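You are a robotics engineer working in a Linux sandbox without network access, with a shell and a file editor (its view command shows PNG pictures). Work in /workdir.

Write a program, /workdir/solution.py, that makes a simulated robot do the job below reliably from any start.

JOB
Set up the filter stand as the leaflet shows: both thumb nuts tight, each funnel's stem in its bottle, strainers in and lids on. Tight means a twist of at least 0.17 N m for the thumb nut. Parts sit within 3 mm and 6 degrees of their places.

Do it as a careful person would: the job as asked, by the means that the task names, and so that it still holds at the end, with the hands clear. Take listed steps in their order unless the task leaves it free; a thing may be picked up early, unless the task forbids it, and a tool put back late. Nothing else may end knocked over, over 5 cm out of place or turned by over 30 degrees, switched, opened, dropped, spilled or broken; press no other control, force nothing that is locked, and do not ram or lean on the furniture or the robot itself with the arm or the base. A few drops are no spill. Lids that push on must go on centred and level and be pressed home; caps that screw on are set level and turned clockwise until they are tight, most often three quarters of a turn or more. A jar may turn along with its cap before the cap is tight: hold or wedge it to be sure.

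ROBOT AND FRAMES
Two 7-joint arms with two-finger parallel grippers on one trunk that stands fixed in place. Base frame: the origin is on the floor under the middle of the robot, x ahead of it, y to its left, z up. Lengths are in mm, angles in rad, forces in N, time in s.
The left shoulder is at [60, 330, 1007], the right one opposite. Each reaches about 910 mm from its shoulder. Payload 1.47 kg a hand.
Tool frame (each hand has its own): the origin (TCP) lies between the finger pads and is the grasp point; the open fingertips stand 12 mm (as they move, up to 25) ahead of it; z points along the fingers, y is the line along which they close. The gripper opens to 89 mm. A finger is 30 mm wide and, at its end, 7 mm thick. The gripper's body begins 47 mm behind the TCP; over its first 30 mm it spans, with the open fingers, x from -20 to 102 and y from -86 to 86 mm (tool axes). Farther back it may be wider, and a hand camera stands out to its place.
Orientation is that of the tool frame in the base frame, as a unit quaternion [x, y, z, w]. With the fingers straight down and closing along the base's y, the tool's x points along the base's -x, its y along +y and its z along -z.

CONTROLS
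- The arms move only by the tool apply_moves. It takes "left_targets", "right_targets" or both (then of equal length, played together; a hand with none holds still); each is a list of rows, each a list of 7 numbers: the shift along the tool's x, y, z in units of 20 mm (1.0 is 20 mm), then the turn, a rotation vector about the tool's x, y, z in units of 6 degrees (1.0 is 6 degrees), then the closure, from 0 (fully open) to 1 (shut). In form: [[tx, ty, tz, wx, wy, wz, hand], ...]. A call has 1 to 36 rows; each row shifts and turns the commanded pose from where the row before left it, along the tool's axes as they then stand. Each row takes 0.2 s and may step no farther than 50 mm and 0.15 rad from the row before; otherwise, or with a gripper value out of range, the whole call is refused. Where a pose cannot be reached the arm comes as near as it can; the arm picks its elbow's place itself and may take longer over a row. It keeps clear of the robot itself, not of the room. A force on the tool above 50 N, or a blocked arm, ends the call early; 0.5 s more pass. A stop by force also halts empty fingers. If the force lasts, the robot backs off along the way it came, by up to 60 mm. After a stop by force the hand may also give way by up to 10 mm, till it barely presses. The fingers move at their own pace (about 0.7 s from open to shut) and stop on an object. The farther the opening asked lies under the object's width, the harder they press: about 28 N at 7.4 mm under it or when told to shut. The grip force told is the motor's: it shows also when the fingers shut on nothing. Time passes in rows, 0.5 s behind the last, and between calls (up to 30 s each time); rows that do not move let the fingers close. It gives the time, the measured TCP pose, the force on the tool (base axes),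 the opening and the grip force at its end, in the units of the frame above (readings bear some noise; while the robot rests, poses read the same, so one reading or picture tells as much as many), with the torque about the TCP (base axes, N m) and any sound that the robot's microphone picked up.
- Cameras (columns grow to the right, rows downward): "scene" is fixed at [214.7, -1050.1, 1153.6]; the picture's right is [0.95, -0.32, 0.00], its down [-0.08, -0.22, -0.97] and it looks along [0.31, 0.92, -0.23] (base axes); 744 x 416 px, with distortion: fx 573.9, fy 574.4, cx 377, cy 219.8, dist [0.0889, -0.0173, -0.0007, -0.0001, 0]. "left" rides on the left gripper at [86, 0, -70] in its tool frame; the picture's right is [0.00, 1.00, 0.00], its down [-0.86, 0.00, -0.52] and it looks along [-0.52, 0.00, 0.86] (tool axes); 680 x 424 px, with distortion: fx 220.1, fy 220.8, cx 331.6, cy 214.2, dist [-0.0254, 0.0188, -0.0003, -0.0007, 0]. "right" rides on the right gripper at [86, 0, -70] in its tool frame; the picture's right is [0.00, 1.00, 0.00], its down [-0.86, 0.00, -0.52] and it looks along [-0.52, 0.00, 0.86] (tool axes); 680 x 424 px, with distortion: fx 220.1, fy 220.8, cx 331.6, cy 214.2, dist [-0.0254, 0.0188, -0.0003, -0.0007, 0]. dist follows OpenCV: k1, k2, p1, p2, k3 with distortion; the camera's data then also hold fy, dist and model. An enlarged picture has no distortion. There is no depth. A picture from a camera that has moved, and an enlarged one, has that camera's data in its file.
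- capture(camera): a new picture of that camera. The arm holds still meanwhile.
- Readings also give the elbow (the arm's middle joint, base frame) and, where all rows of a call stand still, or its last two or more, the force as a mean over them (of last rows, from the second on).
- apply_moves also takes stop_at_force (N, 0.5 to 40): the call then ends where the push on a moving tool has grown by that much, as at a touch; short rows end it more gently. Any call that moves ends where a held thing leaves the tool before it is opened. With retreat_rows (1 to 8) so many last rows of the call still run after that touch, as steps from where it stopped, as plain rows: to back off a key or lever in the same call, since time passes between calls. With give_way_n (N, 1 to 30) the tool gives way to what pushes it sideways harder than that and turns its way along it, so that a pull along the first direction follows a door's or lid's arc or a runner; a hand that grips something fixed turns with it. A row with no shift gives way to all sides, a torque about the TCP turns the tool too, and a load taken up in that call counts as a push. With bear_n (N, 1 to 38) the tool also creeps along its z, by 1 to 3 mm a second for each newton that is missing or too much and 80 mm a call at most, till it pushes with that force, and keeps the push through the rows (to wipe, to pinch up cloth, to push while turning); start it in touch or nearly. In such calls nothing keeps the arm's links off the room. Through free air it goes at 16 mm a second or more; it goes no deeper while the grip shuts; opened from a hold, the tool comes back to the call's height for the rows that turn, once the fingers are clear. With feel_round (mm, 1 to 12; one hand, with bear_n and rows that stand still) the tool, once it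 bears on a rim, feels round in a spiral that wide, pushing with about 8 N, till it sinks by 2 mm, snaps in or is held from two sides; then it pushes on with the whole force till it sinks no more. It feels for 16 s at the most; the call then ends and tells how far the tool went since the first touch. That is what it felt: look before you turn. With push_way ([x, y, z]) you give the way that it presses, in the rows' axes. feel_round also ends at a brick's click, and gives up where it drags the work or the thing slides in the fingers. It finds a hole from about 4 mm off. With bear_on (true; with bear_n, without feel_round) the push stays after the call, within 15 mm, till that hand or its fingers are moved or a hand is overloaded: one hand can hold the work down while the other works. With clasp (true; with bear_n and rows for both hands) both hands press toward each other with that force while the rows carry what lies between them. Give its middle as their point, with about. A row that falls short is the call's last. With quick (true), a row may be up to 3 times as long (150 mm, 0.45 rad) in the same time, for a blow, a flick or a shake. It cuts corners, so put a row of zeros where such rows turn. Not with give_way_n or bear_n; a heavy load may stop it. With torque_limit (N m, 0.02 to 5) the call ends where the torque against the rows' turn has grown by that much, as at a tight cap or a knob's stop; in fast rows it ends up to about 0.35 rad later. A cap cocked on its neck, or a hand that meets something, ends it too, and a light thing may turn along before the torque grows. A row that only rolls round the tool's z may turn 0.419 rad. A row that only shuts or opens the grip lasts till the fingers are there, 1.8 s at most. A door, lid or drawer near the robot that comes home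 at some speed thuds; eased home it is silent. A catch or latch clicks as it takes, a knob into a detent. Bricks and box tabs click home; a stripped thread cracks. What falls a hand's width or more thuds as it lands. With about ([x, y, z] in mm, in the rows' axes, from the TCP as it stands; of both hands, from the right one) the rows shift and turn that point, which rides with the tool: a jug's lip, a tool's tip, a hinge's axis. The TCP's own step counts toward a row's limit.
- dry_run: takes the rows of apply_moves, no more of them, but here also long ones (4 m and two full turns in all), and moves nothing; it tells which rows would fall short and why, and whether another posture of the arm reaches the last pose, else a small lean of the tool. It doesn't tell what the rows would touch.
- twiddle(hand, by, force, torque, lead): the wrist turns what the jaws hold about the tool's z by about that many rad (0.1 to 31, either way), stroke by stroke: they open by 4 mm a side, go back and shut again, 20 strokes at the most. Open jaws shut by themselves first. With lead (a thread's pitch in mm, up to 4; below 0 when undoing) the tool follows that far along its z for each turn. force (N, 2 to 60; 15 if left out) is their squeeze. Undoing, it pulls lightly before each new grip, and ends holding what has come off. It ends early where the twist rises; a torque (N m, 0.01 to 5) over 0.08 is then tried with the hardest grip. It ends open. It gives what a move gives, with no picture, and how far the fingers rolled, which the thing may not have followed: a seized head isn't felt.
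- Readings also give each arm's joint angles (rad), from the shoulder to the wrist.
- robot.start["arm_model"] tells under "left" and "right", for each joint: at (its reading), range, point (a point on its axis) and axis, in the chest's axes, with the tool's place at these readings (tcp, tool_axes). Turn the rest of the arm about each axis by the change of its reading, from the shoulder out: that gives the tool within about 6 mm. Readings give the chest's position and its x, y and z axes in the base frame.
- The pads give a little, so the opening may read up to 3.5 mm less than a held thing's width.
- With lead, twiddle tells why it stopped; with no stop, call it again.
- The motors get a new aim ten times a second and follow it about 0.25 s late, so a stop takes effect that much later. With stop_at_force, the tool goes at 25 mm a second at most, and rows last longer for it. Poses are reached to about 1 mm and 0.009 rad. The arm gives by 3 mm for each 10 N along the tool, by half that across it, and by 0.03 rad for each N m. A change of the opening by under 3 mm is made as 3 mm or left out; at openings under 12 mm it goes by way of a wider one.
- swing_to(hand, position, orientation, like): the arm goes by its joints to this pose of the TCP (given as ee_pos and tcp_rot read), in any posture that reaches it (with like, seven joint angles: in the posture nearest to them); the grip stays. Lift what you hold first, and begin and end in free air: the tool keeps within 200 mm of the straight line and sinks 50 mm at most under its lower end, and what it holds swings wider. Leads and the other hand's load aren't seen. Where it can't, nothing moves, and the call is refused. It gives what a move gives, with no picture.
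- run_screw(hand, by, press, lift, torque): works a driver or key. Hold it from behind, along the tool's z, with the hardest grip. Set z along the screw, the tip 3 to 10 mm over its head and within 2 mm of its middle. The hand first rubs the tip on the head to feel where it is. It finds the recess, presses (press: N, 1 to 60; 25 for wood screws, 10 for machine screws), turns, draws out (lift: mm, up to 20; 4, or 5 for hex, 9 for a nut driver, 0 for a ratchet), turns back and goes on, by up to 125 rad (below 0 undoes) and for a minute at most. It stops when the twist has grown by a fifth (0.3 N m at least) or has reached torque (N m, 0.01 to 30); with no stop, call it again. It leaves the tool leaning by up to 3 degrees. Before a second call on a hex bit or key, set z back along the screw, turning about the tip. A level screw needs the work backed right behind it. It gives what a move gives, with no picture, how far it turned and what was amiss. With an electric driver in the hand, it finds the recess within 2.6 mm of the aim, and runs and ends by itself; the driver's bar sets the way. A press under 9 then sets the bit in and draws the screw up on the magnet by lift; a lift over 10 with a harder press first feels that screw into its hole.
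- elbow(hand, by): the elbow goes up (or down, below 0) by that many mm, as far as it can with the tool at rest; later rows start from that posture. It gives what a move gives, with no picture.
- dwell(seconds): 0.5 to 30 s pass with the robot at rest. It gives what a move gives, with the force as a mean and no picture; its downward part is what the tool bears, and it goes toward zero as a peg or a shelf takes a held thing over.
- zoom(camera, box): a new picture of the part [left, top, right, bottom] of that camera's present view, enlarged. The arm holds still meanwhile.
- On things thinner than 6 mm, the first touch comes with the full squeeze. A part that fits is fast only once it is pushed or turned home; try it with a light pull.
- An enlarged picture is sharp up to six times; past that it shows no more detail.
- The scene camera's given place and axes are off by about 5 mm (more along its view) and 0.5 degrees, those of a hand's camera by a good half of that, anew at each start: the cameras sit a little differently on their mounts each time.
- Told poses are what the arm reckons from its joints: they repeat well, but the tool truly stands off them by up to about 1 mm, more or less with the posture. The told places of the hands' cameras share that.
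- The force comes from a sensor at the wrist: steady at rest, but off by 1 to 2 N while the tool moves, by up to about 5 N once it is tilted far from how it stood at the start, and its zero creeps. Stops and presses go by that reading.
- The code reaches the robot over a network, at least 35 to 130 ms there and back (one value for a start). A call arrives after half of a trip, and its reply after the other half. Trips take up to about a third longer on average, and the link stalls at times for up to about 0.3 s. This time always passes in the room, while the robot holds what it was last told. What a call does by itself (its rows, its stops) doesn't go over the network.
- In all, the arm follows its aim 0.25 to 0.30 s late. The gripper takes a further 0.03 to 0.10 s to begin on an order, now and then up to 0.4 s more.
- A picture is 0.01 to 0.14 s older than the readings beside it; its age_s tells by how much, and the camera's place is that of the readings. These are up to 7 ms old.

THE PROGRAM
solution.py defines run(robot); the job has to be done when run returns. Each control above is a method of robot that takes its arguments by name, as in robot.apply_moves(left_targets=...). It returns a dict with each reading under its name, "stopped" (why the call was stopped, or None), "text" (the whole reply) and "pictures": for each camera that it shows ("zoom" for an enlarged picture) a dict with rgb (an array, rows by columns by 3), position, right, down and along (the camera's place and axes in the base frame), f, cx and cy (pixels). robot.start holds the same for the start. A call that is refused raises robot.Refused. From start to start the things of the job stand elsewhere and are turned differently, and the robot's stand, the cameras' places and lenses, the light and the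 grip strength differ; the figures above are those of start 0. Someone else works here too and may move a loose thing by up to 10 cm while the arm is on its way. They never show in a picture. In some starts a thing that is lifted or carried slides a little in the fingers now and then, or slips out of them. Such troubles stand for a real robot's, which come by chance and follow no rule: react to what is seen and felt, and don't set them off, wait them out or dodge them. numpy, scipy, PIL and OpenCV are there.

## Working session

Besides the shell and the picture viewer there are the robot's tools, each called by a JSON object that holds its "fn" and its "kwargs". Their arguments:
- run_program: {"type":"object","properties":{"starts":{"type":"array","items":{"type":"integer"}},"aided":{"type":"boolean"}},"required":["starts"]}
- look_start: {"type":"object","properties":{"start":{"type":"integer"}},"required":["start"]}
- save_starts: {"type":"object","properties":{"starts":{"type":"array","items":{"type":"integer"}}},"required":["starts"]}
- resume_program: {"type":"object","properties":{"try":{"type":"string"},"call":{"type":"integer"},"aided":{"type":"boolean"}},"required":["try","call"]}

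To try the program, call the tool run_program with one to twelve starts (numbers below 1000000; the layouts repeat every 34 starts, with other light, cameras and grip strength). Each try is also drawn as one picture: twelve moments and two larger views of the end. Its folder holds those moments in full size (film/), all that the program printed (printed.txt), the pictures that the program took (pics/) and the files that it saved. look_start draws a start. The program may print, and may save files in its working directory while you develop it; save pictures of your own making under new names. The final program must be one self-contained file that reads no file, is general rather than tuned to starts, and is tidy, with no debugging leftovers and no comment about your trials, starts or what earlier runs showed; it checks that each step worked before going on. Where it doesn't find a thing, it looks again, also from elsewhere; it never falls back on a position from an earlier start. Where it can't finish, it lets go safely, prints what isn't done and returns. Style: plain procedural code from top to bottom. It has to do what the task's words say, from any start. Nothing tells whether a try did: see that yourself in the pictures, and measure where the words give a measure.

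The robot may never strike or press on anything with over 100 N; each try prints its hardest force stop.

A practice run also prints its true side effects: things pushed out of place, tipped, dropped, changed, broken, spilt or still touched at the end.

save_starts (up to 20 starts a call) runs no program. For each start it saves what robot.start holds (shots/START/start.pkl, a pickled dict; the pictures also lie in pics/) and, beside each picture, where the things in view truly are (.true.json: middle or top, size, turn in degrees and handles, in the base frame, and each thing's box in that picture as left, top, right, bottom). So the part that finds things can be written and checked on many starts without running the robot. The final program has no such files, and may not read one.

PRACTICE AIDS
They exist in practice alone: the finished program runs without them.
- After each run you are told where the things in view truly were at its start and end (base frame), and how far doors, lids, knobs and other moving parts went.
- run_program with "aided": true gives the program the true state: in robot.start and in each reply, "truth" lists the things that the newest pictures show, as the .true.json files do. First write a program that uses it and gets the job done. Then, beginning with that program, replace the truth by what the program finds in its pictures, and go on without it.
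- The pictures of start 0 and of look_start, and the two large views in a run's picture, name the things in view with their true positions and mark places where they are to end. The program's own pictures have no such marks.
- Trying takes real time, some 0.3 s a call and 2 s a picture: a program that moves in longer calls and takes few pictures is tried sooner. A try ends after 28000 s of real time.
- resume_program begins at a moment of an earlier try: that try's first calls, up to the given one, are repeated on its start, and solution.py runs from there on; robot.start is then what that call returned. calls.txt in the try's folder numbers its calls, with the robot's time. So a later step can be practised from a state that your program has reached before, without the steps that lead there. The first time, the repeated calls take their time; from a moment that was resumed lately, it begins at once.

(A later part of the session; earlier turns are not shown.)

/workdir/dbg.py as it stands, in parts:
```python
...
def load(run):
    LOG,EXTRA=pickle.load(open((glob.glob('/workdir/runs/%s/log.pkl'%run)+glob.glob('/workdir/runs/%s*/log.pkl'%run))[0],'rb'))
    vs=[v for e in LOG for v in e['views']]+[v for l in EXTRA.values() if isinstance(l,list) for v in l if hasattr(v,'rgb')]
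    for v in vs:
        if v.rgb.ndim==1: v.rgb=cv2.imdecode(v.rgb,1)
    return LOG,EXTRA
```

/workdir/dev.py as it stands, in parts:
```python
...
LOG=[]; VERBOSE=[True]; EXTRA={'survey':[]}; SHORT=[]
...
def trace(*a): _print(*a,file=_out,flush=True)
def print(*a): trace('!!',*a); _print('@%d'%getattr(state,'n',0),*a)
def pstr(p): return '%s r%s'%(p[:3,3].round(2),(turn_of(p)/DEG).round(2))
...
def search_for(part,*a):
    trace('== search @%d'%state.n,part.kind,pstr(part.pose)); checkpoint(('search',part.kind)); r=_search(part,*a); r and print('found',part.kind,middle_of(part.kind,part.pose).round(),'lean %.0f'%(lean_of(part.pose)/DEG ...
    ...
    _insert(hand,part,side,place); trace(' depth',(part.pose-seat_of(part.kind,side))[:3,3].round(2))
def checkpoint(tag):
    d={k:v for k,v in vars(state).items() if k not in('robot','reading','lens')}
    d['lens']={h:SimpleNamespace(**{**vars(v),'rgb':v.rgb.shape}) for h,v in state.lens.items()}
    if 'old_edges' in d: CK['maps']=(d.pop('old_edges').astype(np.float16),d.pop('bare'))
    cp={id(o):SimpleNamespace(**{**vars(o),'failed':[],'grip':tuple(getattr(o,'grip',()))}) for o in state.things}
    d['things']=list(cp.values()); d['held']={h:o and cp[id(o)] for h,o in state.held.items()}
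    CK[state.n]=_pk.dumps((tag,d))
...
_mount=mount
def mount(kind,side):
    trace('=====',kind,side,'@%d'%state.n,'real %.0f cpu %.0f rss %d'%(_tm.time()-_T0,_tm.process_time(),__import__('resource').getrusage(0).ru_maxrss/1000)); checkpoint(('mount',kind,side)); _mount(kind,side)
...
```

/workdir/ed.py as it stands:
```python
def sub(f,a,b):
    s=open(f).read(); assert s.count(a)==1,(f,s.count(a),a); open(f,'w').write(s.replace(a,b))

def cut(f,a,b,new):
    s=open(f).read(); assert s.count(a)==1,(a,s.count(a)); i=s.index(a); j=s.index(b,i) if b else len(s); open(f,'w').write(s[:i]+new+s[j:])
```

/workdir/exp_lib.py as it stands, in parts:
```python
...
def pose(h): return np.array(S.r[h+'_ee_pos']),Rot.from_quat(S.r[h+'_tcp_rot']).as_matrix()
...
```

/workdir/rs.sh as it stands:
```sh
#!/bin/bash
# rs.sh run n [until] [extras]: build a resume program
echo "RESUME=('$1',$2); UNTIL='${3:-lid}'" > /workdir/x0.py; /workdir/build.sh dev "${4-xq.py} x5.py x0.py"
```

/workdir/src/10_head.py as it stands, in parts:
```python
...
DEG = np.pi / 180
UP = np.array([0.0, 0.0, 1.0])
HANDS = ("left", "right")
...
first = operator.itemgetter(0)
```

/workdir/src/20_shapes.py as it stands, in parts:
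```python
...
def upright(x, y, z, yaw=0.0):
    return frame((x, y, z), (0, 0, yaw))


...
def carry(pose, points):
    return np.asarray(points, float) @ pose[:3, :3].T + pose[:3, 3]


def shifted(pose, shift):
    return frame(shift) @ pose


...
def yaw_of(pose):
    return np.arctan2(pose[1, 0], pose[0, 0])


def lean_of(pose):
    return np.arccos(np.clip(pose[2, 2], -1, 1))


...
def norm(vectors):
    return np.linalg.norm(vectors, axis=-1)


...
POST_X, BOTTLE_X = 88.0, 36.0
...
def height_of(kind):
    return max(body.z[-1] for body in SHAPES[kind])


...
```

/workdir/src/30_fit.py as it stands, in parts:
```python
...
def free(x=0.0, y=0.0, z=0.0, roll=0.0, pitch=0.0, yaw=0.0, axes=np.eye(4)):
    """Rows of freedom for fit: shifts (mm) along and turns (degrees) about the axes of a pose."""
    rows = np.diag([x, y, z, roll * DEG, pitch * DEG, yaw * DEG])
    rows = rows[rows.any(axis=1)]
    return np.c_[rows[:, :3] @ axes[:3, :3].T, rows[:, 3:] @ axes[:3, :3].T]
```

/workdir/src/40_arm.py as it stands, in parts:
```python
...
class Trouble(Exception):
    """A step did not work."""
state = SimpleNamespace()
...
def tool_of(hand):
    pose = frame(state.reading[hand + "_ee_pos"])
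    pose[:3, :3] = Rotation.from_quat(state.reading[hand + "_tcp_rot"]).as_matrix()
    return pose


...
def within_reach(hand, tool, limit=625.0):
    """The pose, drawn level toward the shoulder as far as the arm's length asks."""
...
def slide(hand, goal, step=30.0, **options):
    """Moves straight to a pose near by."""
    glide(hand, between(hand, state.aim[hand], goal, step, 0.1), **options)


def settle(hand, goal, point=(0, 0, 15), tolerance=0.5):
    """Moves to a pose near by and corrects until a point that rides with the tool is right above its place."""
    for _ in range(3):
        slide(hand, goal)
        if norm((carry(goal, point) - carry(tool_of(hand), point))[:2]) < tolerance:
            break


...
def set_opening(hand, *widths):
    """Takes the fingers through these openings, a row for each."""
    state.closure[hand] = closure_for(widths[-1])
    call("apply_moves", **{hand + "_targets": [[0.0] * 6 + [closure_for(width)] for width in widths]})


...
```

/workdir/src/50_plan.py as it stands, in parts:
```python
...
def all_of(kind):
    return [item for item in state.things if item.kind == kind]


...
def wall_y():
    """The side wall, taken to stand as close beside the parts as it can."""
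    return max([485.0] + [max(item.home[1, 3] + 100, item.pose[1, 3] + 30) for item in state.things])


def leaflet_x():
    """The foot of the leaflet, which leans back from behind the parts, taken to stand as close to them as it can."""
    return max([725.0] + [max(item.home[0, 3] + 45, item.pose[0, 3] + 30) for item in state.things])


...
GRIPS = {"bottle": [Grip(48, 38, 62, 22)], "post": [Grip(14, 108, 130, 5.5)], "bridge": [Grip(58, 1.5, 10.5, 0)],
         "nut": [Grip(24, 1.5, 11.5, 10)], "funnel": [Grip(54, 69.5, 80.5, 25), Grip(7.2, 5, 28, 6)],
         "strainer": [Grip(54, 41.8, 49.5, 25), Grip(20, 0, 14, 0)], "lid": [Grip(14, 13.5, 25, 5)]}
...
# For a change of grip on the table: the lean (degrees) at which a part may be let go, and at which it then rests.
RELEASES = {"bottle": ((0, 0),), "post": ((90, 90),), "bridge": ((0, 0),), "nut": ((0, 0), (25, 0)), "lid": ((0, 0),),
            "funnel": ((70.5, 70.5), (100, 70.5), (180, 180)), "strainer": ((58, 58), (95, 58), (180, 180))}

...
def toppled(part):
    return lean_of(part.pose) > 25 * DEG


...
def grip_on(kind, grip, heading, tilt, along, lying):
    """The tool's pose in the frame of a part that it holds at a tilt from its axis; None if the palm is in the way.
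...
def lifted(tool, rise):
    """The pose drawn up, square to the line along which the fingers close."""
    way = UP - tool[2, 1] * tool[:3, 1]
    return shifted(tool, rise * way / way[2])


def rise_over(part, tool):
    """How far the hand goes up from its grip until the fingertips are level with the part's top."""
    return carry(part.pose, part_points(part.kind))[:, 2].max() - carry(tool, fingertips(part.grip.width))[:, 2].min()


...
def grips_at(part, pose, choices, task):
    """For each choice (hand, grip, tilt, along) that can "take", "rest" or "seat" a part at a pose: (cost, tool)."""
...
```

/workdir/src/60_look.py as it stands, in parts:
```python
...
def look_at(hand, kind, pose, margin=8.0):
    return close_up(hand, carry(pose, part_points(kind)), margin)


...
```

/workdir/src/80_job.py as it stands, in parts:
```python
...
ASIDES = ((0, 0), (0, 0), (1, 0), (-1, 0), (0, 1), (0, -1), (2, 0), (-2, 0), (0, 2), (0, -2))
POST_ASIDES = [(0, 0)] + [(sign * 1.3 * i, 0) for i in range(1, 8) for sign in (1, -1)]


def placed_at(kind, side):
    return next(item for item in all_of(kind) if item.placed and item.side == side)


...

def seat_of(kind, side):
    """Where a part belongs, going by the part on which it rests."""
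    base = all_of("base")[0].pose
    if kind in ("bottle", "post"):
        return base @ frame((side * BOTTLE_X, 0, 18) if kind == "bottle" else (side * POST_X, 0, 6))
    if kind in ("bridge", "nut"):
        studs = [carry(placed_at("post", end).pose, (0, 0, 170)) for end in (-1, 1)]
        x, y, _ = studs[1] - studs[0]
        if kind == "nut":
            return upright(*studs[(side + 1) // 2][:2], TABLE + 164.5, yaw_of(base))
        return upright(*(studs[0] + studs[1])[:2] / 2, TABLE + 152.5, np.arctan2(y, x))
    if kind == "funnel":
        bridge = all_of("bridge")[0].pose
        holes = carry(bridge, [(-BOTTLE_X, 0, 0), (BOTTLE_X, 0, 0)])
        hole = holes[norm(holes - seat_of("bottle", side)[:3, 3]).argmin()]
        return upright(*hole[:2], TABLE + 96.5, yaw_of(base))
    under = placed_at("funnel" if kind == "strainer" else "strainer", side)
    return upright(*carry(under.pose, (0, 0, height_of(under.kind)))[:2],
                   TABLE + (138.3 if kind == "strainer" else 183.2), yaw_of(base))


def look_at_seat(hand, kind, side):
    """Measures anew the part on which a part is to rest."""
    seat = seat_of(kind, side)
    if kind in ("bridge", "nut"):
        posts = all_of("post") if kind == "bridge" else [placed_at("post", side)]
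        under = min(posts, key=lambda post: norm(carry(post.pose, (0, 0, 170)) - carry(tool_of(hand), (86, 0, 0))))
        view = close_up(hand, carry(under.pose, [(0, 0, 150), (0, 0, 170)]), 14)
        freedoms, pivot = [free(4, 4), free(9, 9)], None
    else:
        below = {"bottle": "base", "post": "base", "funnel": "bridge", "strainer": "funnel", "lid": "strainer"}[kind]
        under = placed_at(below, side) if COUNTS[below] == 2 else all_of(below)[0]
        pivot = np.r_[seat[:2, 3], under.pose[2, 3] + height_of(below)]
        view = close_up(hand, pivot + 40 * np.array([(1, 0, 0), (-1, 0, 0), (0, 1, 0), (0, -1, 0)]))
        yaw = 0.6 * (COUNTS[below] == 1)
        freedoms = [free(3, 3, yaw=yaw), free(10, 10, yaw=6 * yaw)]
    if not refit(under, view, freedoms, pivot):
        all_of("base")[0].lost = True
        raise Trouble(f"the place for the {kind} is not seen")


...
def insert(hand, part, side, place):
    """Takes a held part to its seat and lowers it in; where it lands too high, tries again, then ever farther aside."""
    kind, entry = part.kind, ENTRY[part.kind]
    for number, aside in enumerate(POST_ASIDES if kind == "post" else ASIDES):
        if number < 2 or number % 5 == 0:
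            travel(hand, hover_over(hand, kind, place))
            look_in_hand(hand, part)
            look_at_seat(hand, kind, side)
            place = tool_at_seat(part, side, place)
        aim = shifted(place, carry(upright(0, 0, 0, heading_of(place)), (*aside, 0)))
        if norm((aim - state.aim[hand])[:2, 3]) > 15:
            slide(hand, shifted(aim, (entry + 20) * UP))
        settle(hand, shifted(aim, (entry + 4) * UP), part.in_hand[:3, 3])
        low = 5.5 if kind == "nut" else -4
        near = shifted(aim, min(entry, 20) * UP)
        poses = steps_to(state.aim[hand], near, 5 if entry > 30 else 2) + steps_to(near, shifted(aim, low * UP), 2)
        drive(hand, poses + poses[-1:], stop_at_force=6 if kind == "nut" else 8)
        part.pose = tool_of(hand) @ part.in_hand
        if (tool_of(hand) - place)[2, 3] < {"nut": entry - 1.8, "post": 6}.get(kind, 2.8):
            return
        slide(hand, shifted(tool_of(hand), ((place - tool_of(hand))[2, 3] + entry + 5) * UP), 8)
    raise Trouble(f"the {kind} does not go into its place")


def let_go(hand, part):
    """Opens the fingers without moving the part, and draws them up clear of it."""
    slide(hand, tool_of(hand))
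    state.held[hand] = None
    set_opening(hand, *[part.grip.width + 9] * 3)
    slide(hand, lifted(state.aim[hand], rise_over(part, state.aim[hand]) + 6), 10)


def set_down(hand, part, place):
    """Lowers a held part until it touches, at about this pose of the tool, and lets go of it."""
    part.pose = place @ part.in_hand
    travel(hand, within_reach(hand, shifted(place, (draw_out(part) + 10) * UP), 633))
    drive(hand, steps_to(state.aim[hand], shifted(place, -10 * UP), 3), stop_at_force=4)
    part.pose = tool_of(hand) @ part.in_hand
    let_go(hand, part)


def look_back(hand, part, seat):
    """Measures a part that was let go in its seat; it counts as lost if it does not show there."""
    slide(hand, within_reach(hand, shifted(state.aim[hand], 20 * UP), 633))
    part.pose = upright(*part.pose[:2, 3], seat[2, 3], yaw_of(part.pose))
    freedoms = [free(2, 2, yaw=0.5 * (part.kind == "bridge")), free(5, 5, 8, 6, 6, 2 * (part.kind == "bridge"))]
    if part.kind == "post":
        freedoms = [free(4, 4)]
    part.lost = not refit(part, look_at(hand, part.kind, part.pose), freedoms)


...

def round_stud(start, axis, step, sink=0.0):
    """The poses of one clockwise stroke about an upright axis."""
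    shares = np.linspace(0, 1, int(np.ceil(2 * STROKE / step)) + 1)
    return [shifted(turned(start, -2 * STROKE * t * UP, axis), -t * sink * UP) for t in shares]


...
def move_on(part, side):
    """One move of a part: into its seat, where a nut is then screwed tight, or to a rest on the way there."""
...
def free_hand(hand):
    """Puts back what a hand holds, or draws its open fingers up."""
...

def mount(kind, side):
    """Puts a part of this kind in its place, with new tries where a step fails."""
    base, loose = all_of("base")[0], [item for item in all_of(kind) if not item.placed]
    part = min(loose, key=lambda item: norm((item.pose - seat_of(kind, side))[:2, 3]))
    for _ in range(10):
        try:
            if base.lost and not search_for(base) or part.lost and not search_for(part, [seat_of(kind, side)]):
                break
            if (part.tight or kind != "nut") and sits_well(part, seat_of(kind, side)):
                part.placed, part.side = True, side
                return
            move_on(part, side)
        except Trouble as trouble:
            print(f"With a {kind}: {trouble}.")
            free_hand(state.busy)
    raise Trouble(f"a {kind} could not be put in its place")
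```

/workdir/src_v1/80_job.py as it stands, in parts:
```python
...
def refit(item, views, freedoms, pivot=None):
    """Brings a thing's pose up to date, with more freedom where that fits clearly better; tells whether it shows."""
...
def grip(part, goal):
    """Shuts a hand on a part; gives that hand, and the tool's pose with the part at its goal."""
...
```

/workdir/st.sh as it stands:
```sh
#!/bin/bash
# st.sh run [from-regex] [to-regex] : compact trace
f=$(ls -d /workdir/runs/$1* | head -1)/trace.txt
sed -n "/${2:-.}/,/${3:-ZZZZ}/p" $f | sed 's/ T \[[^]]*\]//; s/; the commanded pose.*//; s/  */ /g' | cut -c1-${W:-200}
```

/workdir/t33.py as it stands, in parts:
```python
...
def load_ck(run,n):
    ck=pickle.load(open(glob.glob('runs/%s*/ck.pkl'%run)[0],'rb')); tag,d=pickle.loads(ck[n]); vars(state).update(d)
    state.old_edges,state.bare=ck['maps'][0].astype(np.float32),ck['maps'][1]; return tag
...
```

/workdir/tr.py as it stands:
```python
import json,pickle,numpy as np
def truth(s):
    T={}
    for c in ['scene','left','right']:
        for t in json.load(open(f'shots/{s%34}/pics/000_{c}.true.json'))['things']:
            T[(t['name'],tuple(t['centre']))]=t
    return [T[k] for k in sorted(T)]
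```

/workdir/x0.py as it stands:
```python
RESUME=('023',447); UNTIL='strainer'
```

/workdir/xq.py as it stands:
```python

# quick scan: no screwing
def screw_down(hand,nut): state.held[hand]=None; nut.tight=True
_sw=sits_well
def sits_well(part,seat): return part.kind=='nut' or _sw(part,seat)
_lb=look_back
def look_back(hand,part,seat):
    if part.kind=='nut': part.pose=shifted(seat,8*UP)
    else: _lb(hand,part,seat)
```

View /workdir/runs/026_start65/film.png

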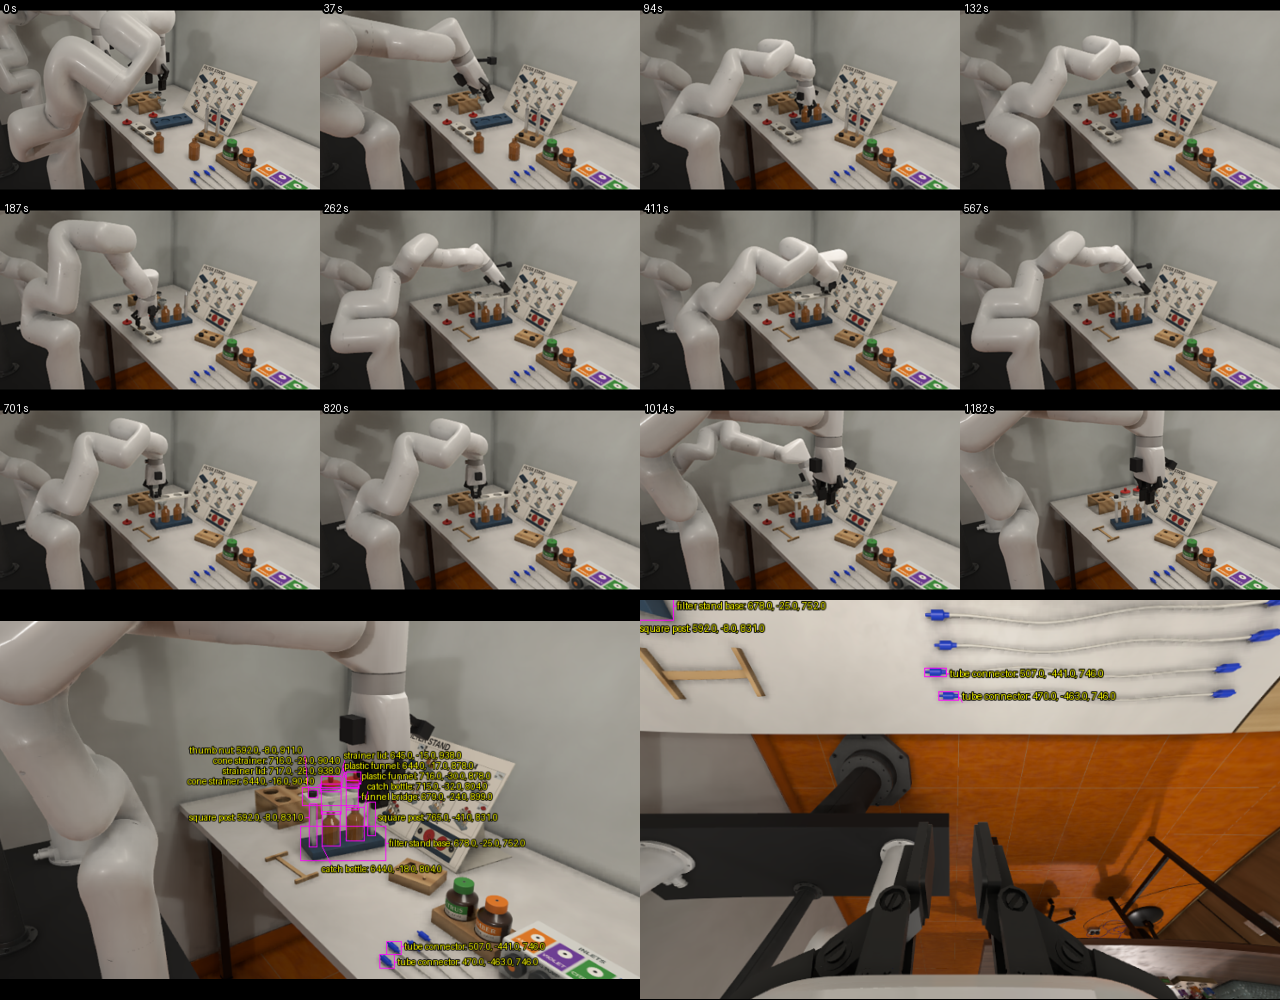

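```bash
cd /workdir; cat t33.py; cat lib.py; head -c 900 shots/0/pics/*scene.true.json; W=230 ./st.sh 026_start50 '=====' 'found' | head -40
```

```text
exec(open('t30.py').read().split("if __name__")[0])
def load_ck(run,n):
    ck=pickle.load(open(glob.glob('runs/%s*/ck.pkl'%run)[0],'rb')); tag,d=pickle.loads(ck[n]); vars(state).update(d)
    state.old_edges,state.bare=ck['maps'][0].astype(np.float32),ck['maps'][1]; return tag
if __name__=='__main__':
  load_ck('023',447); LOG,_=load('023'); part=min(all_of('funnel'),key=lambda p:norm(p.pose[:2,3]-(756,38))); part.pose=LOG[81]['result'][0]; print(pstr(part.pose),part.pose[:3,2],leaflet_x(),wall_y())
  items=[i for i in state.things if i is not part]
  for hand in HANDS:
    for tilt in np.arange(-176,180,8):
        out=[]
        for h in np.arange(0,360,15):
            hold=grip_on('funnel',h*DEG,tilt*DEG,0,True)
            if hold is None: continue
            tool=part.pose@hold
            if tool[2,2]>-0.5 or abs(tool[2,1])>0.6: continue
            c=grip_cost(hand,tool,54,70,18,items); pts=carry(tool,hand_points(70))
            out.append('h%d s%.2f r%d roll%d room%d z%d gap%d c%.1f'%(h,tool[2,1],stretch(hand,tool),wrap(heading_of(tool)-bearing(hand,tool[:3,3]))/DEG,room_clearance(pts),pts[:,2].min()-TABLE,clearance(pts,items),c))
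        out=[o for o in out if int(o.split()[2][1:])<640]
        if out and tilt%16==0: print(hand[0],tilt,' | '.join(out))
import glob
for _f in sorted(glob.glob('/workdir/src/[1-9]*.py'))+['/workdir/dbg.py']: exec(compile(open(_f).read(),_f,'exec'))
{"time_s": 0.0, "things": [{"name": "filter stand base", "centre": [625.0, -41.0, 752.0], "size": [216.0, 96.0, 24.0], "yaw": -99.0, "tilt": 0, "foot_top_z": [740.0, 764.0], "box": [378, 265, 449, 315]}, {"name": "funnel bridge", "centre": [488.0, -21.0, 756.0], "size": [212.0, 58.0, 12.0], "yaw": 92.0, "tilt": 0, "foot_top_z": [750.0, 762.0], "box": [314, 270, 374, 315]}, {"name": "square post", "centre": [763.0, -267.0, 831.0], "size": [14.0, 14.0, 170.0], "yaw": -95.0, "tilt": 0, "foot_top_z": [746.0, 916.0], "box": [530, 230, 547, 319]}, {"name": "catch bottle", "centre": [472.0, -190.0, 786.0], "size": [48.0, 48.0, 92.0], "yaw": 127.0, "tilt": 0, "foot_top_z": [740.0, 832.0], "box": [344, 280, 374, 340]}, {"name": "plastic funnel", "centre": [751.0, 33.0, 781.0], "size": [54.0, 54.0, 82.0], "yaw": -13.0, "tilt": 0, "foot_top_z": [740.0, 822.0], "box": [440, 237, 465, 276]}, {"name":===== bottle 1 @44 real 50 cpu 7 rss 321
 grip right w 48 tilt 8 along 0 head 0 20 from [ 554.9 -170.8 740. ] r[0. 0. 0.] rest None 1.0s
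 #45 52s travel r 12 [554.3, -170.4, 881.5] F [0.0, 0.3, -0.6] w 63.9 0.0 Ey -295 J [ 0.3 0.2 -0. 2.1 -0.1 0.7 0.4] 
 fit24 @46 seen_loose bottle [ 554.75 -171.17 740. ] r[0. 0. 0.] d [-0.1 -0.4 0. ] s 0.52 w 0.39
 fit25 @46 seen_loose bottle [ 553.84 -170.79 738.19] r[ 0.27 0.12 -0. ] d [-1.1 0. -1.8] s 0.66 w 0.54
 #47 54s take r 2 [553.0, -171.8, 861.5] F [0.0, 0.1, 0.0] w 63.9 0.0 Ey -294 J [ 0.3 0.2 -0. 2.1 -0.1 0.7 0.4] 
 #48 57s take r 14 [553.5, -171.4, 800.8] F [-0.2, 0.1, -0.5] w 63.9 0.0 Ey -283 J [ 0.3 0.3 -0. 2.2 -0.1 0.5 0.4] 
 fit26 @49 seen_loose bottle [ 553.27 -170.82 738.19] r[ 0.27 0.12 -0. ] d [-0.6 -0. 0. ] s 0.50 w 0.40
 fit27 @49 seen_loose bottle [ 553.94 -171.2 738.92] r[0.03 0.15 0. ] d [ 0.1 -0.4 0.7] s 0.64 w 0.50
 #50 59s set_opening r 4 [553.5, -171.3, 801.0] F [-0.3, 0.1, -0.4] w 46.2 23.3 Ey -283 J [ 0.3 0.3 -0. 2.2 -0.1 0.5 0.4] 
 #51 60s move_on r 3 [553.5, -170.8, 818.6] F [-0.2, -0.1, -0.9] w 46.2 23.6 Ey -285 J [ 0.3 0.3 -0. 2.2 -0.1 0.5 0.4] 
 #52 62s travel r 15 [570.3, -154.0, 923.4] F [-0.1, 0.1, -0.2] w 38.4 0.0 Ey -295 J [ 0.3 0.2 0. 2. -0.1 0.8 0.3] ['stopped in row 5 (right hand): the held thing left the tool
!! With a bottle: the bottle is out of the fingers.
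 #53 63s set_opening r 2 [570.8, -154.0, 923.7] F [0.2, 0.3, -0.5] w 44.5 0.0 Ey -294 J [ 0.3 0.2 0. 2. -0.1 0.8 0.3] 
 #54 65s free_hand r 6 [570.5, -154.0, 983.1] F [-0.2, 0.0, -0.6] w 44.5 0.0 Ey -300 J [ 0.3 0.1 0. 1.9 -0. 1. 0.3] 
== search @54 bottle [ 571.01 -154.15 861.33] r[-0.26 -0.09 2.51]
 #55 67s travel r 6 [490.8, -223.7, 1060.0] F [-0.1, 0.7, -0.1] w 88.7 0.0 Ey -357 J [ 0.3 -0.5 -0. 2.4 -0.1 0.7 0.2] 
 #57 69s travel r 6 [491.2, -83.4, 1060.3] F [-0.2, 0.6, -0.1] w 88.4 0.2 Ey -333 J [ 0.4 -0.3 0.2 2.2 -0.1 0.7 0.4] 
 match28 @58 bottle [ 571. -154.] s 0.21 (array([ 538., -211., 764.]), 90) 2s
 #59 72s travel r 4 [420.1, -130.1, 1059.6] F [-0.1, 0.7, 0.1] w 88.4 0.2 Ey -371 J [ 0.4 -0.6 0.1 2.5 -0.1 0.8 0.3] 
 #62 75s travel r 9 [630.6, -89.9, 1059.4] F [-0.2, 0.6, -0.2] w 88.4 0.0 Ey -296 J [ 0.3 0.1 0.1 1.8 -0.2 0.7 0.3] 
 fit29 @60 find bottle [ 564.5 -297.74 740. ] r[0. 0. 0.] d [0.5 1.8 0. ] s 0.11 w 0.08
 fit30 @60 find bottle [ 570.71 -279.93 740. ] r[0. 0. 0.] d [2.2 0.1 0. ] s 0.12 w 0.10
 fit31 @64 find bottle [ 515.59 -241.15 740. ] r[0. 0. 0.] d [-0.4 -0.2 0. ] s 0.09 w 0.07
 fit32 @60 find bottle [ 554.8 -265.57 740. ] r[0. 0. 0.] d [1.3 2.4 0. ] s 0.12 w 0.10
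 fit33 @64 find bottle [ 501.31 -235.72 740. ] r[0. 0. 0.] d [ 1.8 -3.7 0. ] s 0.08 w 0.07
 #65 79s travel r 12 [438.5, -343.2, 1059.5] F [-0.1, 0.9, -0.3] w 88.4 0.1 Ey -363 J [ 0.2 -0.7 -0.2 2.6 -0.2 0.8 0.1] 
 #67 81s travel r 6 [438.8, -204.1, 1060.5] F [-0.3, 0.7, 0.0] w 88.4 0.1 Ey -366 J [ 0.3 -0.6 0.1 2.5 -0.1 0.8 0.2] 
 match34 @68 bottle [ 519. -274.] s 0.38 (array([ 522., -249., 764.]), 90) 1s
!! found bottle [ 522. -249. 764.] lean 90
```

```bash
cd /workdir; for r in 026_start65 026_start44; do echo $r; W=170 ./st.sh $r '===== bridge' | grep -E '=====|grip|look_back .* s |look_at_seat|inhand|depth|look_in_hand' | grep -v '^ #' | awk '/===== nut/{s=1} /===== funnel/{s=0} !s' | sed 's/ r\[[^]]*\]//; s/ w 0.*//; s/from.*//' ; done | cut -c1-120 | head -75
```

```text
026_start65
===== bridge -1 @133 real 168 cpu 14 rss 329
 grip right w 58 tilt 16 along 0 head 94 -11 
 fit70 @146 look_in_hand bridge [670.16 -70.08 941.22] d [-0.3 1.5 0.1] s 0.48
 fit71 @146 look_in_hand bridge [670.16 -70.09 941.22] d [-0.3 1.5 0.1] s 0.48
 inhand [-0.5 -1.59 -0.28] [-0.49 -0.1 -0.23]
 fit72 @147 look_at_seat post [766.3 -39.62 746. ] d [-0.2 0.5 0. ] s 0.30
 fit73 @147 look_at_seat post [766.3 -39.61 746. ] d [-0.2 0.5 0. ] s 0.30
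 depth [0.11 0.21 0.64]
 fit74 @155 look_back bridge [679.64 -22.3 892.5 ] d [0.1 0.5 0. ] s 0.47
 fit75 @155 look_back bridge [679.6 -22.3 893.09] d [0. 0.5 0.6] s 0.52
===== funnel -1 @546 real 986 cpu 21 rss 329
 grip left w 54 tilt 24 along 0 head -90 -26 
 fit100 @562 look_in_hand funnel [689.58 -18.21 930.45] d [0.6 0.4 0.6] s 0.52
 fit101 @562 look_in_hand funnel [689.56 -18.33 930.47] d [0.6 0.3 0.7] s 0.52
 inhand [ 0.76 -2.03 -0.35] [-1.02 -0.12 0. ]
 fit102 @563 look_at_seat bridge [679.74 -21.61 892.5 ] d [1.3 2.2 0. ] s 0.68
 fit103 @563 look_at_seat bridge [679.74 -21.62 892.5 ] d [1.3 2.2 0. ] s 0.68
 depth [1.91 0.21 1.42]
 fit104 @573 look_back funnel [716.64 -27.28 836.5 ] d [-0.4 0.6 0. ] s 0.49
 fit105 @573 look_back funnel [716.88 -27.53 837.4 ] d [-0.2 0.4 0.9] s 0.56
===== funnel 1 @573 real 1020 cpu 23 rss 329
 grip left w 54 tilt 16 along 0 head -15 -10 
 fit110 @585 look_in_hand funnel [626.01 -10.64 930.45] d [0.6 1.6 0.5] s 0.52
 fit111 @585 look_in_hand funnel [626.02 -10.64 930.46] d [0.6 1.6 0.6] s 0.52
 inhand [ 0.75 -1.56 -0.35] [ 0.06 -0.25 0. ]
 fit112 @586 look_at_seat bridge [679.68 -21.58 892.5 ] d [-0.1 0. 0. ] s 0.77
 fit113 @586 look_at_seat bridge [679.68 -21.58 892.5 ] d [-0.1 0. 0. ] s 0.77
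 depth [ 0.93 -0.15 0.96]
 fit114 @596 look_back funnel [644.39 -14.81 836.5 ] d [-0.8 0.4 0. ] s 0.52
 fit115 @596 look_back funnel [644.89 -14.93 837.29] d [-0.3 0.2 0.8] s 0.57
===== strainer -1 @596 real 1052 cpu 26 rss 329
 grip left w 54 tilt 24 along 0 head 0 -25 
 fit120 @605 look_in_hand strainer [690.15 -13.16 945.06] d [-0.5 1.7 0.8] s 0.64
 fit121 @605 look_in_hand strainer [690.15 -13.17 945.06] d [-0.5 1.7 0.8] s 0.64
 inhand [-0.76 -1.67 -1.17] [-0.34 0.01 -0. ]
 fit122 @606 look_at_seat funnel [716.88 -27.31 837.4 ] d [0.1 0.2 0. ] s 0.55
 fit123 @606 look_at_seat funnel [716.88 -27.31 837.4 ] d [0.1 0.2 0. ] s 0.55
 depth [0.53 0.64 1.29]
 fit124 @614 look_back strainer [716.82 -26.27 878.3 ] d [-0.6 0.2 0. ] s 0.56
 fit125 @614 look_back strainer [717.08 -26.37 879.46] d [-0.3 0.1 1.2] s 0.66
===== strainer 1 @614 real 1079 cpu 27 rss 329
 grip left w 54 tilt 16 along 0 head 0 -25 
 fit130 @629 look_in_hand strainer [626.53 -5.33 945.45] d [0.3 0.7 0.6] s 0.57
 fit131 @629 look_in_hand strainer [626.53 -5.39 945.49] d [0.3 0.6 0.7] s 0.57
 inhand [ 0.14 -1.91 -0.62] [-1.29 0.03 -0. ]
 fit132 @630 look_at_seat funnel [645.2 -14.62 836.5 ] d [ 0.8 -0. 0. ] s 0.52
 fit133 @630 look_at_seat funnel [645.2 -14.62 836.5 ] d [ 0.8 -0. 0. ] s 0.52
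 depth [0.64 0.61 1.3 ]
 fit134 @638 look_back strainer [644.9 -12.64 878.3 ] d [-0.9 1.4 0. ] s 0.46
 fit135 @638 look_back strainer [645.32 -12.87 879.53] d [-0.5 1.1 1.2] s 0.59
===== lid -1 @638 real 1110 cpu 29 rss 329
 grip right w 14 tilt 24 along 0 head 15 35 
 fit140 @657 look_in_hand lid [694.24 -41.55 955.23] d [-0.7 1.1 0.4] s 0.63
 fit141 @657 look_in_hand lid [694.21 -41.51 955.21] d [-0.7 1.2 0.3] s 0.62
 inhand [ 0.17 -1.26 -0.32] [ 0.16 0.1 -0. ]
 fit142 @658 look_at_seat strainer [715.75 -28.1 879.46] d [-2.1 -1.7 0. ] s 0.71
 fit143 @658 look_at_seat strainer [715.75 -28.1 879.46] d [-2.1 -1.7 0. ] s 0.71
 depth [ 0.57 1.16 -0.11]
 fit144 @667 look_back lid [716.8 -26.98 923.2 ] d [0.5 0.1 0. ] s 0.63
 fit145 @667 look_back lid [716.83 -26.9 923.17] d [ 0.5 0.1 -0. ] s 0.66
===== lid 1 @667 real 1145 cpu 32 rss 329
 grip right w 14 tilt 8 along 0 head 75 35 
 fit150 @679 look_in_hand lid [632.81 -19.3 956.83] d [-1. 1.2 0.4] s 0.64
 fit151 @679 look_in_hand lid [632.82 -19.21 956.92] d [-1. 1.3 0.5] s 0.63
 inhand [-0.22 -1.17 -0.47] [ 0.77 0.16 -0. ]
 fit152 @680 look_at_seat strainer [643.99 -14.76 879.53] d [ 0.8 -0.2 0. ] s 0.60
 fit153 @680 look_at_seat strainer [643.99 -14.76 879.53] d [ 0.8 -0.2 0. ] s 0.60
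 depth [0.22 0.68 0.03]
 fit154 @689 look_back lid [644.78 -14.25 923.2 ] d [ 0.6 -0.1 0. ] s 0.60
 fit155 @689 look_back lid [644.73 -14.29 922.77] d [ 0.6 -0.2 -0.4] s 0.67
026_start44
===== bridge -1 @124 real 152 cpu 14 rss 324
 grip left w 58 tilt 0 along 0 head -83 -4 
 fit68 @141 look_in_hand bridge [618.5 250.98 943.21] d [-0.1 0.6 0.5] s 0.60
```

```bash
cd /workdir; cat t30.py | head -40; cat t34.py; cat > t37.py <<'E'
exec(open('t33.py').read().split("if __name__=='__main__':\n  load")[0])
load_ck('026_start50',54); LOG,_=load('026_start50'); part=[p for p in all_of('bottle') if p.lost][0]; part.pose=LOG[34]['result'][0]; print(pstr(part.pose),part.pose[:3,2],leaflet_x(),wall_y())
items=[i for i in state.things if i is not part]; g=GRIPS['bottle'][0]
choices=list(itertools.product(HANDS,[g],np.arange(-176,180,8)*DEG,(0,)))
picks=grips_at(part,part.pose,choices,'take'); print('picks',[(c[0][0],round(c[2]/DEG),round(v[0],1)) for c,v in picks.items()])
places=grips_at(part,seat_of('bottle',1),choices,'seat'); print('places',[(c[0][0],round(c[2]/DEG),round(v[0],1)) for c,v in places.items()])
for tilt in range(-176,180,8): print(tilt,grip_on('bottle',g,0,tilt*DEG,0,True) is not None,end='; ')
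E
python3 t37.py
```

```text
# offline planning (grips + routes) on layouts; optional toppled samples
exec(open('/workdir/lib.py').read())
from tr import truth
import sys
exec(open('dev.py').read().split('NAMES=')[1].split('_run=')[0].join(['NAMES=','']))
def setup(s):
    begin(SimpleNamespace(start=pickle.load(open('shots/%d/start.pkl'%s,'rb'))))
    T=truth(s); T=T if isinstance(T,list) else list(T.values()); state.things=true_things(T); state.surveyed=True
    state.reading=dict(state.reading)
    front=min(t.pose[0,3] for t in state.things)-55
    X=CORNER[0]+CELL*np.arange(CELLS[0])[None]; Y=CORNER[1]+CELL*np.arange(CELLS[1])[:,None]
    state.bare=(X>front)&(Y>-350)
    b=all_of('bridge')[0].pose; state.bare&=np.hypot(X-b[0,3],Y-b[1,3])>75
def put(hand,tool,w,joints=None):
    state.aim[hand]=tool; state.reading[hand+'_joint angles']=posture(hand,tool) if joints is None else joints; state.reading[hand+'_gripper_width']=w; state.closure[hand]=closure_for(w)
STAT=[]
def go(hand,goal):
    t=time.time()
    try: up,over,down,stops=route(hand,goal)
    except Trouble: return '!'
    q=postures_along(hand,stops[-1],down)[-1] if stops else postures_along(hand,joints_of(hand),up+over+down)[-1]
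    put(hand,goal,width_of(hand),q); STAT.append((time.time()-t,over[-1][2,3]))
    return str(len(stops)) if stops else '-'
PARK={'left':tool_pose((480,300,1400),0,70*DEG),'right':tool_pose((420,-470,1100),0)}
def simulate(part,ch,pick,place,rest):
    hand=ch[0]; part.grip=ch[1]; kind=part.kind; r=''
    if state.busy!=hand:
        r+='p'+go(state.busy,PARK[state.busy]); state.busy=hand
    state.reading[hand+'_gripper_width']=part.grip.width+16; state.closure[hand]=closure_for(part.grip.width+16)
    r+=go(hand,within_reach(hand,lifted(pick,rise_over(part,pick)+25),633))
    put(hand,shifted(pick,draw_out(part)*UP),part.grip.width,follow(hand,joints_of(hand),shifted(pick,draw_out(part)*UP),6)); part.in_hand=inverse(pick)@part.pose; state.held[hand]=part
    r+=go(hand,within_reach(hand,hover_over(hand,kind,place) if rest is None else lifted(place,30),633)); state.held[hand]=None
    return r
def steps():
    far=1 if all_of('base')[0].pose[0,0]>0 else -1
    for kind in ("bottle", "post", "bridge", "nut", "funnel", "strainer", "lid"):
        for o in (1,-1)[:COUNTS[kind]]:
            side=o*far; seat=seat_of(kind,side); c=[i for i in all_of(kind) if not i.placed]
            part=min(c,key=lambda item: norm((item.pose - seat)[:2, 3])) if c else thing(kind,seat)
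            if not c: state.things.append(part)
# coverage of toppled poses
exec(open('t30.py').read().split("if __name__")[0])
import collections
C=collections.Counter(); rs=np.random.default_rng(int(sys.argv[2]) if len(sys.argv)>2 else 0); FAILS=[]
for s in eval(sys.argv[1]):
    setup(s); out=[]; t0=time.time(); front=min(t.pose[0,3] for t in state.things)-55
    for h in HANDS: put(h,PARK[h],88)
    for part,seat in steps():
        if part.kind not in('funnel','strainer') or part.pose[2,3]>TABLE+5: continue
        for mode in 'LU':
            items=[i for i in state.things if i is not part]
            for _ in range(100):
                a=rs.uniform(0,6.3); r=rs.uniform(10,45) if mode=='L' else rs.uniform(60,130); x,y=part.home[:2,3]+r*np.array([np.cos(a),np.sin(a)])
                p=resting(part.kind,x,y,TABLE,(180 if mode=='U' else 70.5 if part.kind=='funnel' else 58)*DEG,rs.uniform(0,6.3))
                if clearance(carry(p,part_points(part.kind)),items)>3 and x>front+25 and x<front+420 and y<wall_y()-20: break
            part.pose=p; r=''; t1=time.time()
            try:
                for k in range(4):
                    ch,pick,place,rest=plan_move(part,seat); r+='%s%s%d'%(ch[0][0],'*'*(ch[1].width<50),round(ch[2]/DEG))+simulate(part,ch,pick,place,rest)
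                    h=ch[0]; up=within_reach(h,lifted(place,60),633); put(h,up,63,follow(h,joints_of(h),up,6))
                    if rest is None: break
                    part.pose=rest; r+='>'
                else: raise Trouble()
                C[mode,'!' if '!' in r else 'ok%d'%k]+=1
            except Trouble: r+='FAIL(%d,%d)'%(x,y); C[mode,'fail']+=1; FAILS.append((s,part.kind,p,[SimpleNamespace(**vars(i)) for i in items]))
            out.append('%s%s:%s[%.0f]'%(part.kind[0],mode,r,time.time()-t1))
    print(s,*out,flush=True)
print(sorted(C.items())); pickle.dump(FAILS,open('fails%s.pkl'%sys.argv[1].replace(',','_'),'wb'))
[ 539.42 -206.1   764.  ] r[ 85.35  57.27 -85.35] [-0.37912909 -0.92534379  0.        ] 822.3711365084305 485.0
picks [('l', -128, np.float64(3.4)), ('l', -120, np.float64(3.6)), ('l', -112, np.float64(4.3)), ('l', -104, np.float64(3.4)), ('l', -96, np.float64(3.3)), ('l', -88, np.float64(4.8)), ('l', 88, np.float64(4.5)), ('l', 96, np.float64(2.9)), ('l', 104, np.float64(3.1)), ('l', 112, np.float64(4.0)), ('l', 120, np.float64(3.3)), ('l', 128, np.float64(3.1)), ('l', 136, np.float64(3.1)), ('l', 144, np.float64(3.4)), ('r', -128, np.float64(2.8)), ('r', -120, np.float64(2.5)), ('r', -112, np.float64(2.5)), ('r', -104, np.float64(3.0)), ('r', -96, np.float64(2.9)), ('r', -88, np.float64(3.4)), ('r', 88, np.float64(3.7)), ('r', 96, np.float64(3.3)), ('r', 104, np.float64(3.4)), ('r', 112, np.float64(2.9)), ('r', 120, np.float64(2.8)), ('r', 128, np.float64(3.1)), ('r', 136, np.float64(3.5)), ('r', 144, np.float64(3.8))]
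places [('l', -56, np.float64(3.5)), ('l', -48, np.float64(3.1)), ('l', -40, np.float64(2.7)), ('l', -32, np.float64(2.4)), ('l', -24, np.float64(2.1)), ('l', -16, np.float64(1.9)), ('l', -8, np.float64(3.1)), ('l', 8, np.float64(2.0)), ('l', 16, np.float64(1.2)), ('l', 24, np.float64(1.6)), ('l', 32, np.float64(1.9)), ('l', 40, np.float64(2.3)), ('l', 48, np.float64(2.6)), ('l', 56, np.float64(3.0)), ('r', -56, np.float64(3.4)), ('r', -48, np.float64(3.1)), ('r', -40, np.float64(2.6)), ('r', -32, np.float64(2.3)), ('r', -24, np.float64(2.0)), ('r', -16, np.float64(1.7)), ('r', -8, np.float64(1.7)), ('r', 0, np.float64(2.6)), ('r', 8, np.float64(0.9)), ('r', 16, np.float64(1.2)), ('r', 24, np.float64(1.6)), ('r', 32, np.float64(1.9)), ('r', 40, np.float64(2.3)), ('r', 48, np.float64(2.6)), ('r', 56, np.float64(3.0))]
-176 True; -168 True; -160 True; -152 True; -144 True; -136 True; -128 True; -120 True; -112 True; -104 True; -96 True; -88 True; -80 True; -72 True; -64 True; -56 True; -48 True; -40 True; -32 True; -24 True; -16 True; -8 True; 0 True; 8 True; 16 True; 24 True; 32 True; 40 True; 48 True; 56 True; 64 True; 72 True; 80 True; 88 True; 96 True; 104 True; 112 True; 120 True; 128 True; 136 True; 144 True; 152 True; 160 True; 168 True; 176 True; 
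```

```bash
cd /workdir; python3 - <<'E'
from ed import *
f='src/80_job.py'
sub(f,'''def placed_at(''','''# The parts that are stacked over a hole of the bridge, and how far above the bridge's underside each has its foot.
STACKED = {"funnel": -56.0, "strainer": -14.2, "lid": 30.7}


def placed_at(''')
sub(f,'''POST_ASIDES = [(0, 0)] + [(sign * 1.3 * i, 0) for i in range(1, 8) for sign in (1, -1)]


# The''','''POST_ASIDES = [(0, 0)] + [(sign * 1.3 * i, 0) for i in range(1, 8) for sign in (1, -1)]

# The''')
cut(f,'''    if kind == "funnel":
        bridge = all_of''','''def look_at_seat''','''    x, y, z = hole_of(side)
    if kind != "funnel":
        x, y, _ = top_of(placed_at("funnel" if kind == "strainer" else "strainer", side))
    return upright(x, y, z + STACKED[kind], yaw_of(base))


''')
sub(f,'''def seat_of(''','''def top_of(part):
    return carry(part.pose, (0, 0, height_of(part.kind)))


def hole_of(side):
    """The middle of the bridge's hole over a bottle."""
    holes = carry(all_of("bridge")[0].pose, [(-BOTTLE_X, 0, 0), (BOTTLE_X, 0, 0)])
    return holes[norm(holes - seat_of("bottle", side)[:3, 3]).argmin()]


def seat_of(''')
sub(f,'''[carry(placed_at("post", end).pose, (0, 0, 170)) for end in (-1, 1)]''','''[top_of(placed_at("post", end)) for end in (-1, 1)]''')
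sub(f,'''norm(carry(post.pose, (0, 0, 170)) - carry(tool_of(hand), (86, 0, 0)))''','''norm(top_of(post) - carry(tool_of(hand), (86, 0, 0)))''')
sub(f,'''(entry + 4) * UP), part.in_hand[:3, 3])''','''(entry + 4) * UP), carry(part.in_hand, (0, 0, entry)))''')
cut(f,'def let_go(','def set_down','''def let_go(hand, part, shift=(0, 0, 0)):
    """Eases the hand, shifted by so much, then opens the fingers and draws them up clear of the part."""
    settle(hand, shifted(tool_of(hand), shift), tolerance=0.4)
    state.held[hand] = None
    set_opening(hand, *[part.grip.width + 9] * 3)
    slide(hand, lifted(state.aim[hand], rise_over(part, state.aim[hand]) + 6), 10)


''')
cut(f,'def look_back(','def round_stud','''def look_back(hand, part, side):
    """Measures a part that was let go in its seat; it counts as lost if it does not show there."""
    slide(hand, within_reach(hand, shifted(state.aim[hand], 20 * UP), 633))
    bridge = all_of("bridge")[0]
    if part.kind in STACKED:
        refit(bridge, look_at(hand, "bridge", bridge.pose), [free(3, 3, 2, yaw=0.6)])
    part.pose = upright(*seat_of(part.kind, side)[:3, 3], yaw_of(part.pose))
    freedoms = [free(3, 3, yaw=0.5 * (part is bridge)), free(5, 5, 8, 6, 6, 2 * (part is bridge))]
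    if part.kind == "post":
        freedoms = [free(4, 4)]
    part.lost = not refit(part, look_at(hand, part.kind, part.pose), freedoms)


def off_centre(part, side):
    """The level shift that would bring a stacked part right over its hole in the bridge."""
    return (hole_of(side) - top_of(part)) * (1, 1, 0)


def sits_well(part, side, play):
    """Whether a part is down in its seat, a nut tight, and a stacked part within so much of its axis."""
    x, y, z = (part.pose - seat_of(part.kind, side))[:3, 3]
    centred = part.kind not in STACKED or norm(off_centre(part, side)) < play
    return (np.hypot(x, y) < 5 and -6 < z < 3 and lean_of(part.pose) < 4 * DEG and centred
            and (part.tight or part.kind != "nut"))


''')
sub(f,'''    let_go(hand, part)
    look_back(hand, part, seat_of(part.kind, side))''','''    let_go(hand, part, np.clip(off_centre(part, side), -2, 2) + 0.7 * UP if part.kind in STACKED else (0, 0, 0))
    look_back(hand, part, side)''')
cut(f,'def mount(',None,'''def mount(kind, side):
    """Puts a part of this kind in its place, with new tries where a step fails; a standing part goes first."""
    loose = [item for item in all_of(kind) if not item.placed]
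    for number in range(10):
        try:
            if not all(search_for(item, [seat_of(kind, side)] * (item in loose)) for item in state.things if item.lost):
                break
            part = min(loose, key=lambda item: (toppled(item), norm((item.pose - seat_of(kind, side))[:2, 3])))
            if sits_well(part, side, min(3.0, 1.4 + 0.4 * number)):
                part.placed, part.side = True, side
                return
            move_on(part, side)
        except Trouble as trouble:
            print(f"With a {kind}: {trouble}.")
            free_hand(state.busy)
    raise Trouble(f"a {kind} could not be put in its place")
''')
sub(f,'(item in loose)','(not item.placed)')
sub('src/50_plan.py','''RELEASES = {"bottle": ((0, 0),), "post": ((90, 90),), "bridge": ((0, 0),), "nut": ((0, 0), (25, 0)), "lid": ((0, 0),),
            "funnel": ((70.5, 70.5), (100, 70.5), (180, 180)), "strainer": ((58, 58), (95, 58), (180, 180))}''','''RELEASES = {"bottle": ((0, 0), (90, 90)), "post": ((90, 90),), "bridge": ((0, 0),), "nut": ((0, 0), (25, 0), (90, 90)),
            "funnel": ((70.5, 70.5), (100, 70.5), (180, 180)), "strainer": ((58, 58), (95, 58), (180, 180)),
            "lid": ((0, 0),)}''')
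open('xq.py','w').write('''
# quick scan: no screwing
def screw_down(hand,nut): state.held[hand]=None; nut.tight=True
_sw=sits_well
def sits_well(part,*a): return part.tight or _sw(part,*a)
_lb=look_back
def look_back(hand,part,side):
    if part.kind=='nut': part.pose=shifted(seat_of('nut',side),8*UP)
    else: _lb(hand,part,side)
''')
sub('dev.py','def checkpoint(tag):','''_look_back=look_back
def look_back(hand,part,side):
    _look_back(hand,part,side)
    if part.kind in STACKED: trace(' offcentre',part.kind,-off_centre(part,side).round(2),'%.1f'%norm(off_centre(part,side)))
def checkpoint(tag):''')
E
grep -n "look_back" -A14 src/80_job.py | sed -n 1,20p; ./rs.sh 026_start50 54; python3 lint.py
```

```text
180:def look_back(hand, part, side):
181-    """Measures a part that was let go in its seat; it counts as lost if it does not show there."""
182-    slide(hand, within_reach(hand, shifted(state.aim[hand], 20 * UP), 633))
183-    bridge = all_of("bridge")[0]
184-    if part.kind in STACKED:
185-        refit(bridge, look_at(hand, "bridge", bridge.pose), [free(3, 3, 2, yaw=0.6)])
186-    part.pose = upright(*seat_of(part.kind, side)[:3, 3], yaw_of(part.pose))
187-    freedoms = [free(3, 3, yaw=0.5 * (part is bridge)), free(5, 5, 8, 6, 6, 2 * (part is bridge))]
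188-    if part.kind == "post":
189-        freedoms = [free(4, 4)]
190-    part.lost = not refit(part, look_at(hand, part.kind, part.pose), freedoms)
191-
192-
193-def off_centre(part, side):
194-    """The level shift that would bring a stacked part right over its hole in the bridge."""
--
260:    look_back(hand, part, side)
261-
262-
263-def free_hand(hand):
1739 solution.py
unused _os
unused _cp
unused true_things
unused VERBOSE
unused SHORT
unused _sys
long 1579 122             if not all(search_for(item, [seat_of(kind, side)
long 1638 146     ex=[l for l in r['text'].split('\n') if not l.startswith
long 1640 122         h=k.get('hand') or ('left' if 'left_targets' in k el
long 1642 264         trace('   #%d %.0fs %s %s'%(state.n,r['time'],fn,h[0
long 1649 178         v.copy=SimpleNamespace(**{**vars(v),'tint':None,'rgb
long 1656 218     LOG.append(dict(kind=kind,start=pose,views=[small(v) for
long 1658 121     trace('  fit%d @%d'%(len(LOG)-1,views[-1].n),fn,kind,pst
long 1665 285     t=_tm.time(); r=_choose(part,goal); trace(' grip',r[0][0
long 1668 232     trace('== search @%d'%state.n,part.kind,pstr(part.pose))
long 1672 228     LOG.append(dict(kind=kind,start=r[1],views=[small(v) for
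long 1673 189     trace('  match%d @%d'%(len(LOG)-1,state.n),kind,spot.rou
long 1677 144     a=part.in_hand; _lih(hand,part); D=part.in_hand@inverse(
long 1684 125     if part.kind in STACKED: trace(' offcentre',part.kind,-o
long 1699 196     for o in state.things: vars(o).update({**vars(thing(o.ki
long 1703 209     trace('=====',kind,side,'@%d'%state.n,'real %.0f cpu %.0
long 1709 217 NAMES={'filter stand base':'base','funnel bridge':'bridge','
long 1711 141     return [thing(NAMES[t['name']],upright(t['centre'][0],t[
shadow run in restore
```

```bash
cd /workdir; python3 - <<'E'
from ed import *
f='src/80_job.py'
sub(f,'''            if not all(search_for(item, [seat_of(kind, side)] * (not item.placed)) for item in state.things if item.lost):
                break
            part = min(loose, key=lambda item: (toppled(item), norm((item.pose - seat_of(kind, side))[:2, 3])))
''','''            seat = seat_of(kind, side)
            if not all(search_for(item, [] if item.placed else [seat]) for item in state.things if item.lost):
                break
            part = min(loose, key=lambda item: (toppled(item), norm((item.pose - seat)[:2, 3])))
''')
E
sed -i 's/for .*in enumerate(\(.*\)):$/&/' lint.py; ./rs.sh 026_start50 54
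```

```text
1740 solution.py
```

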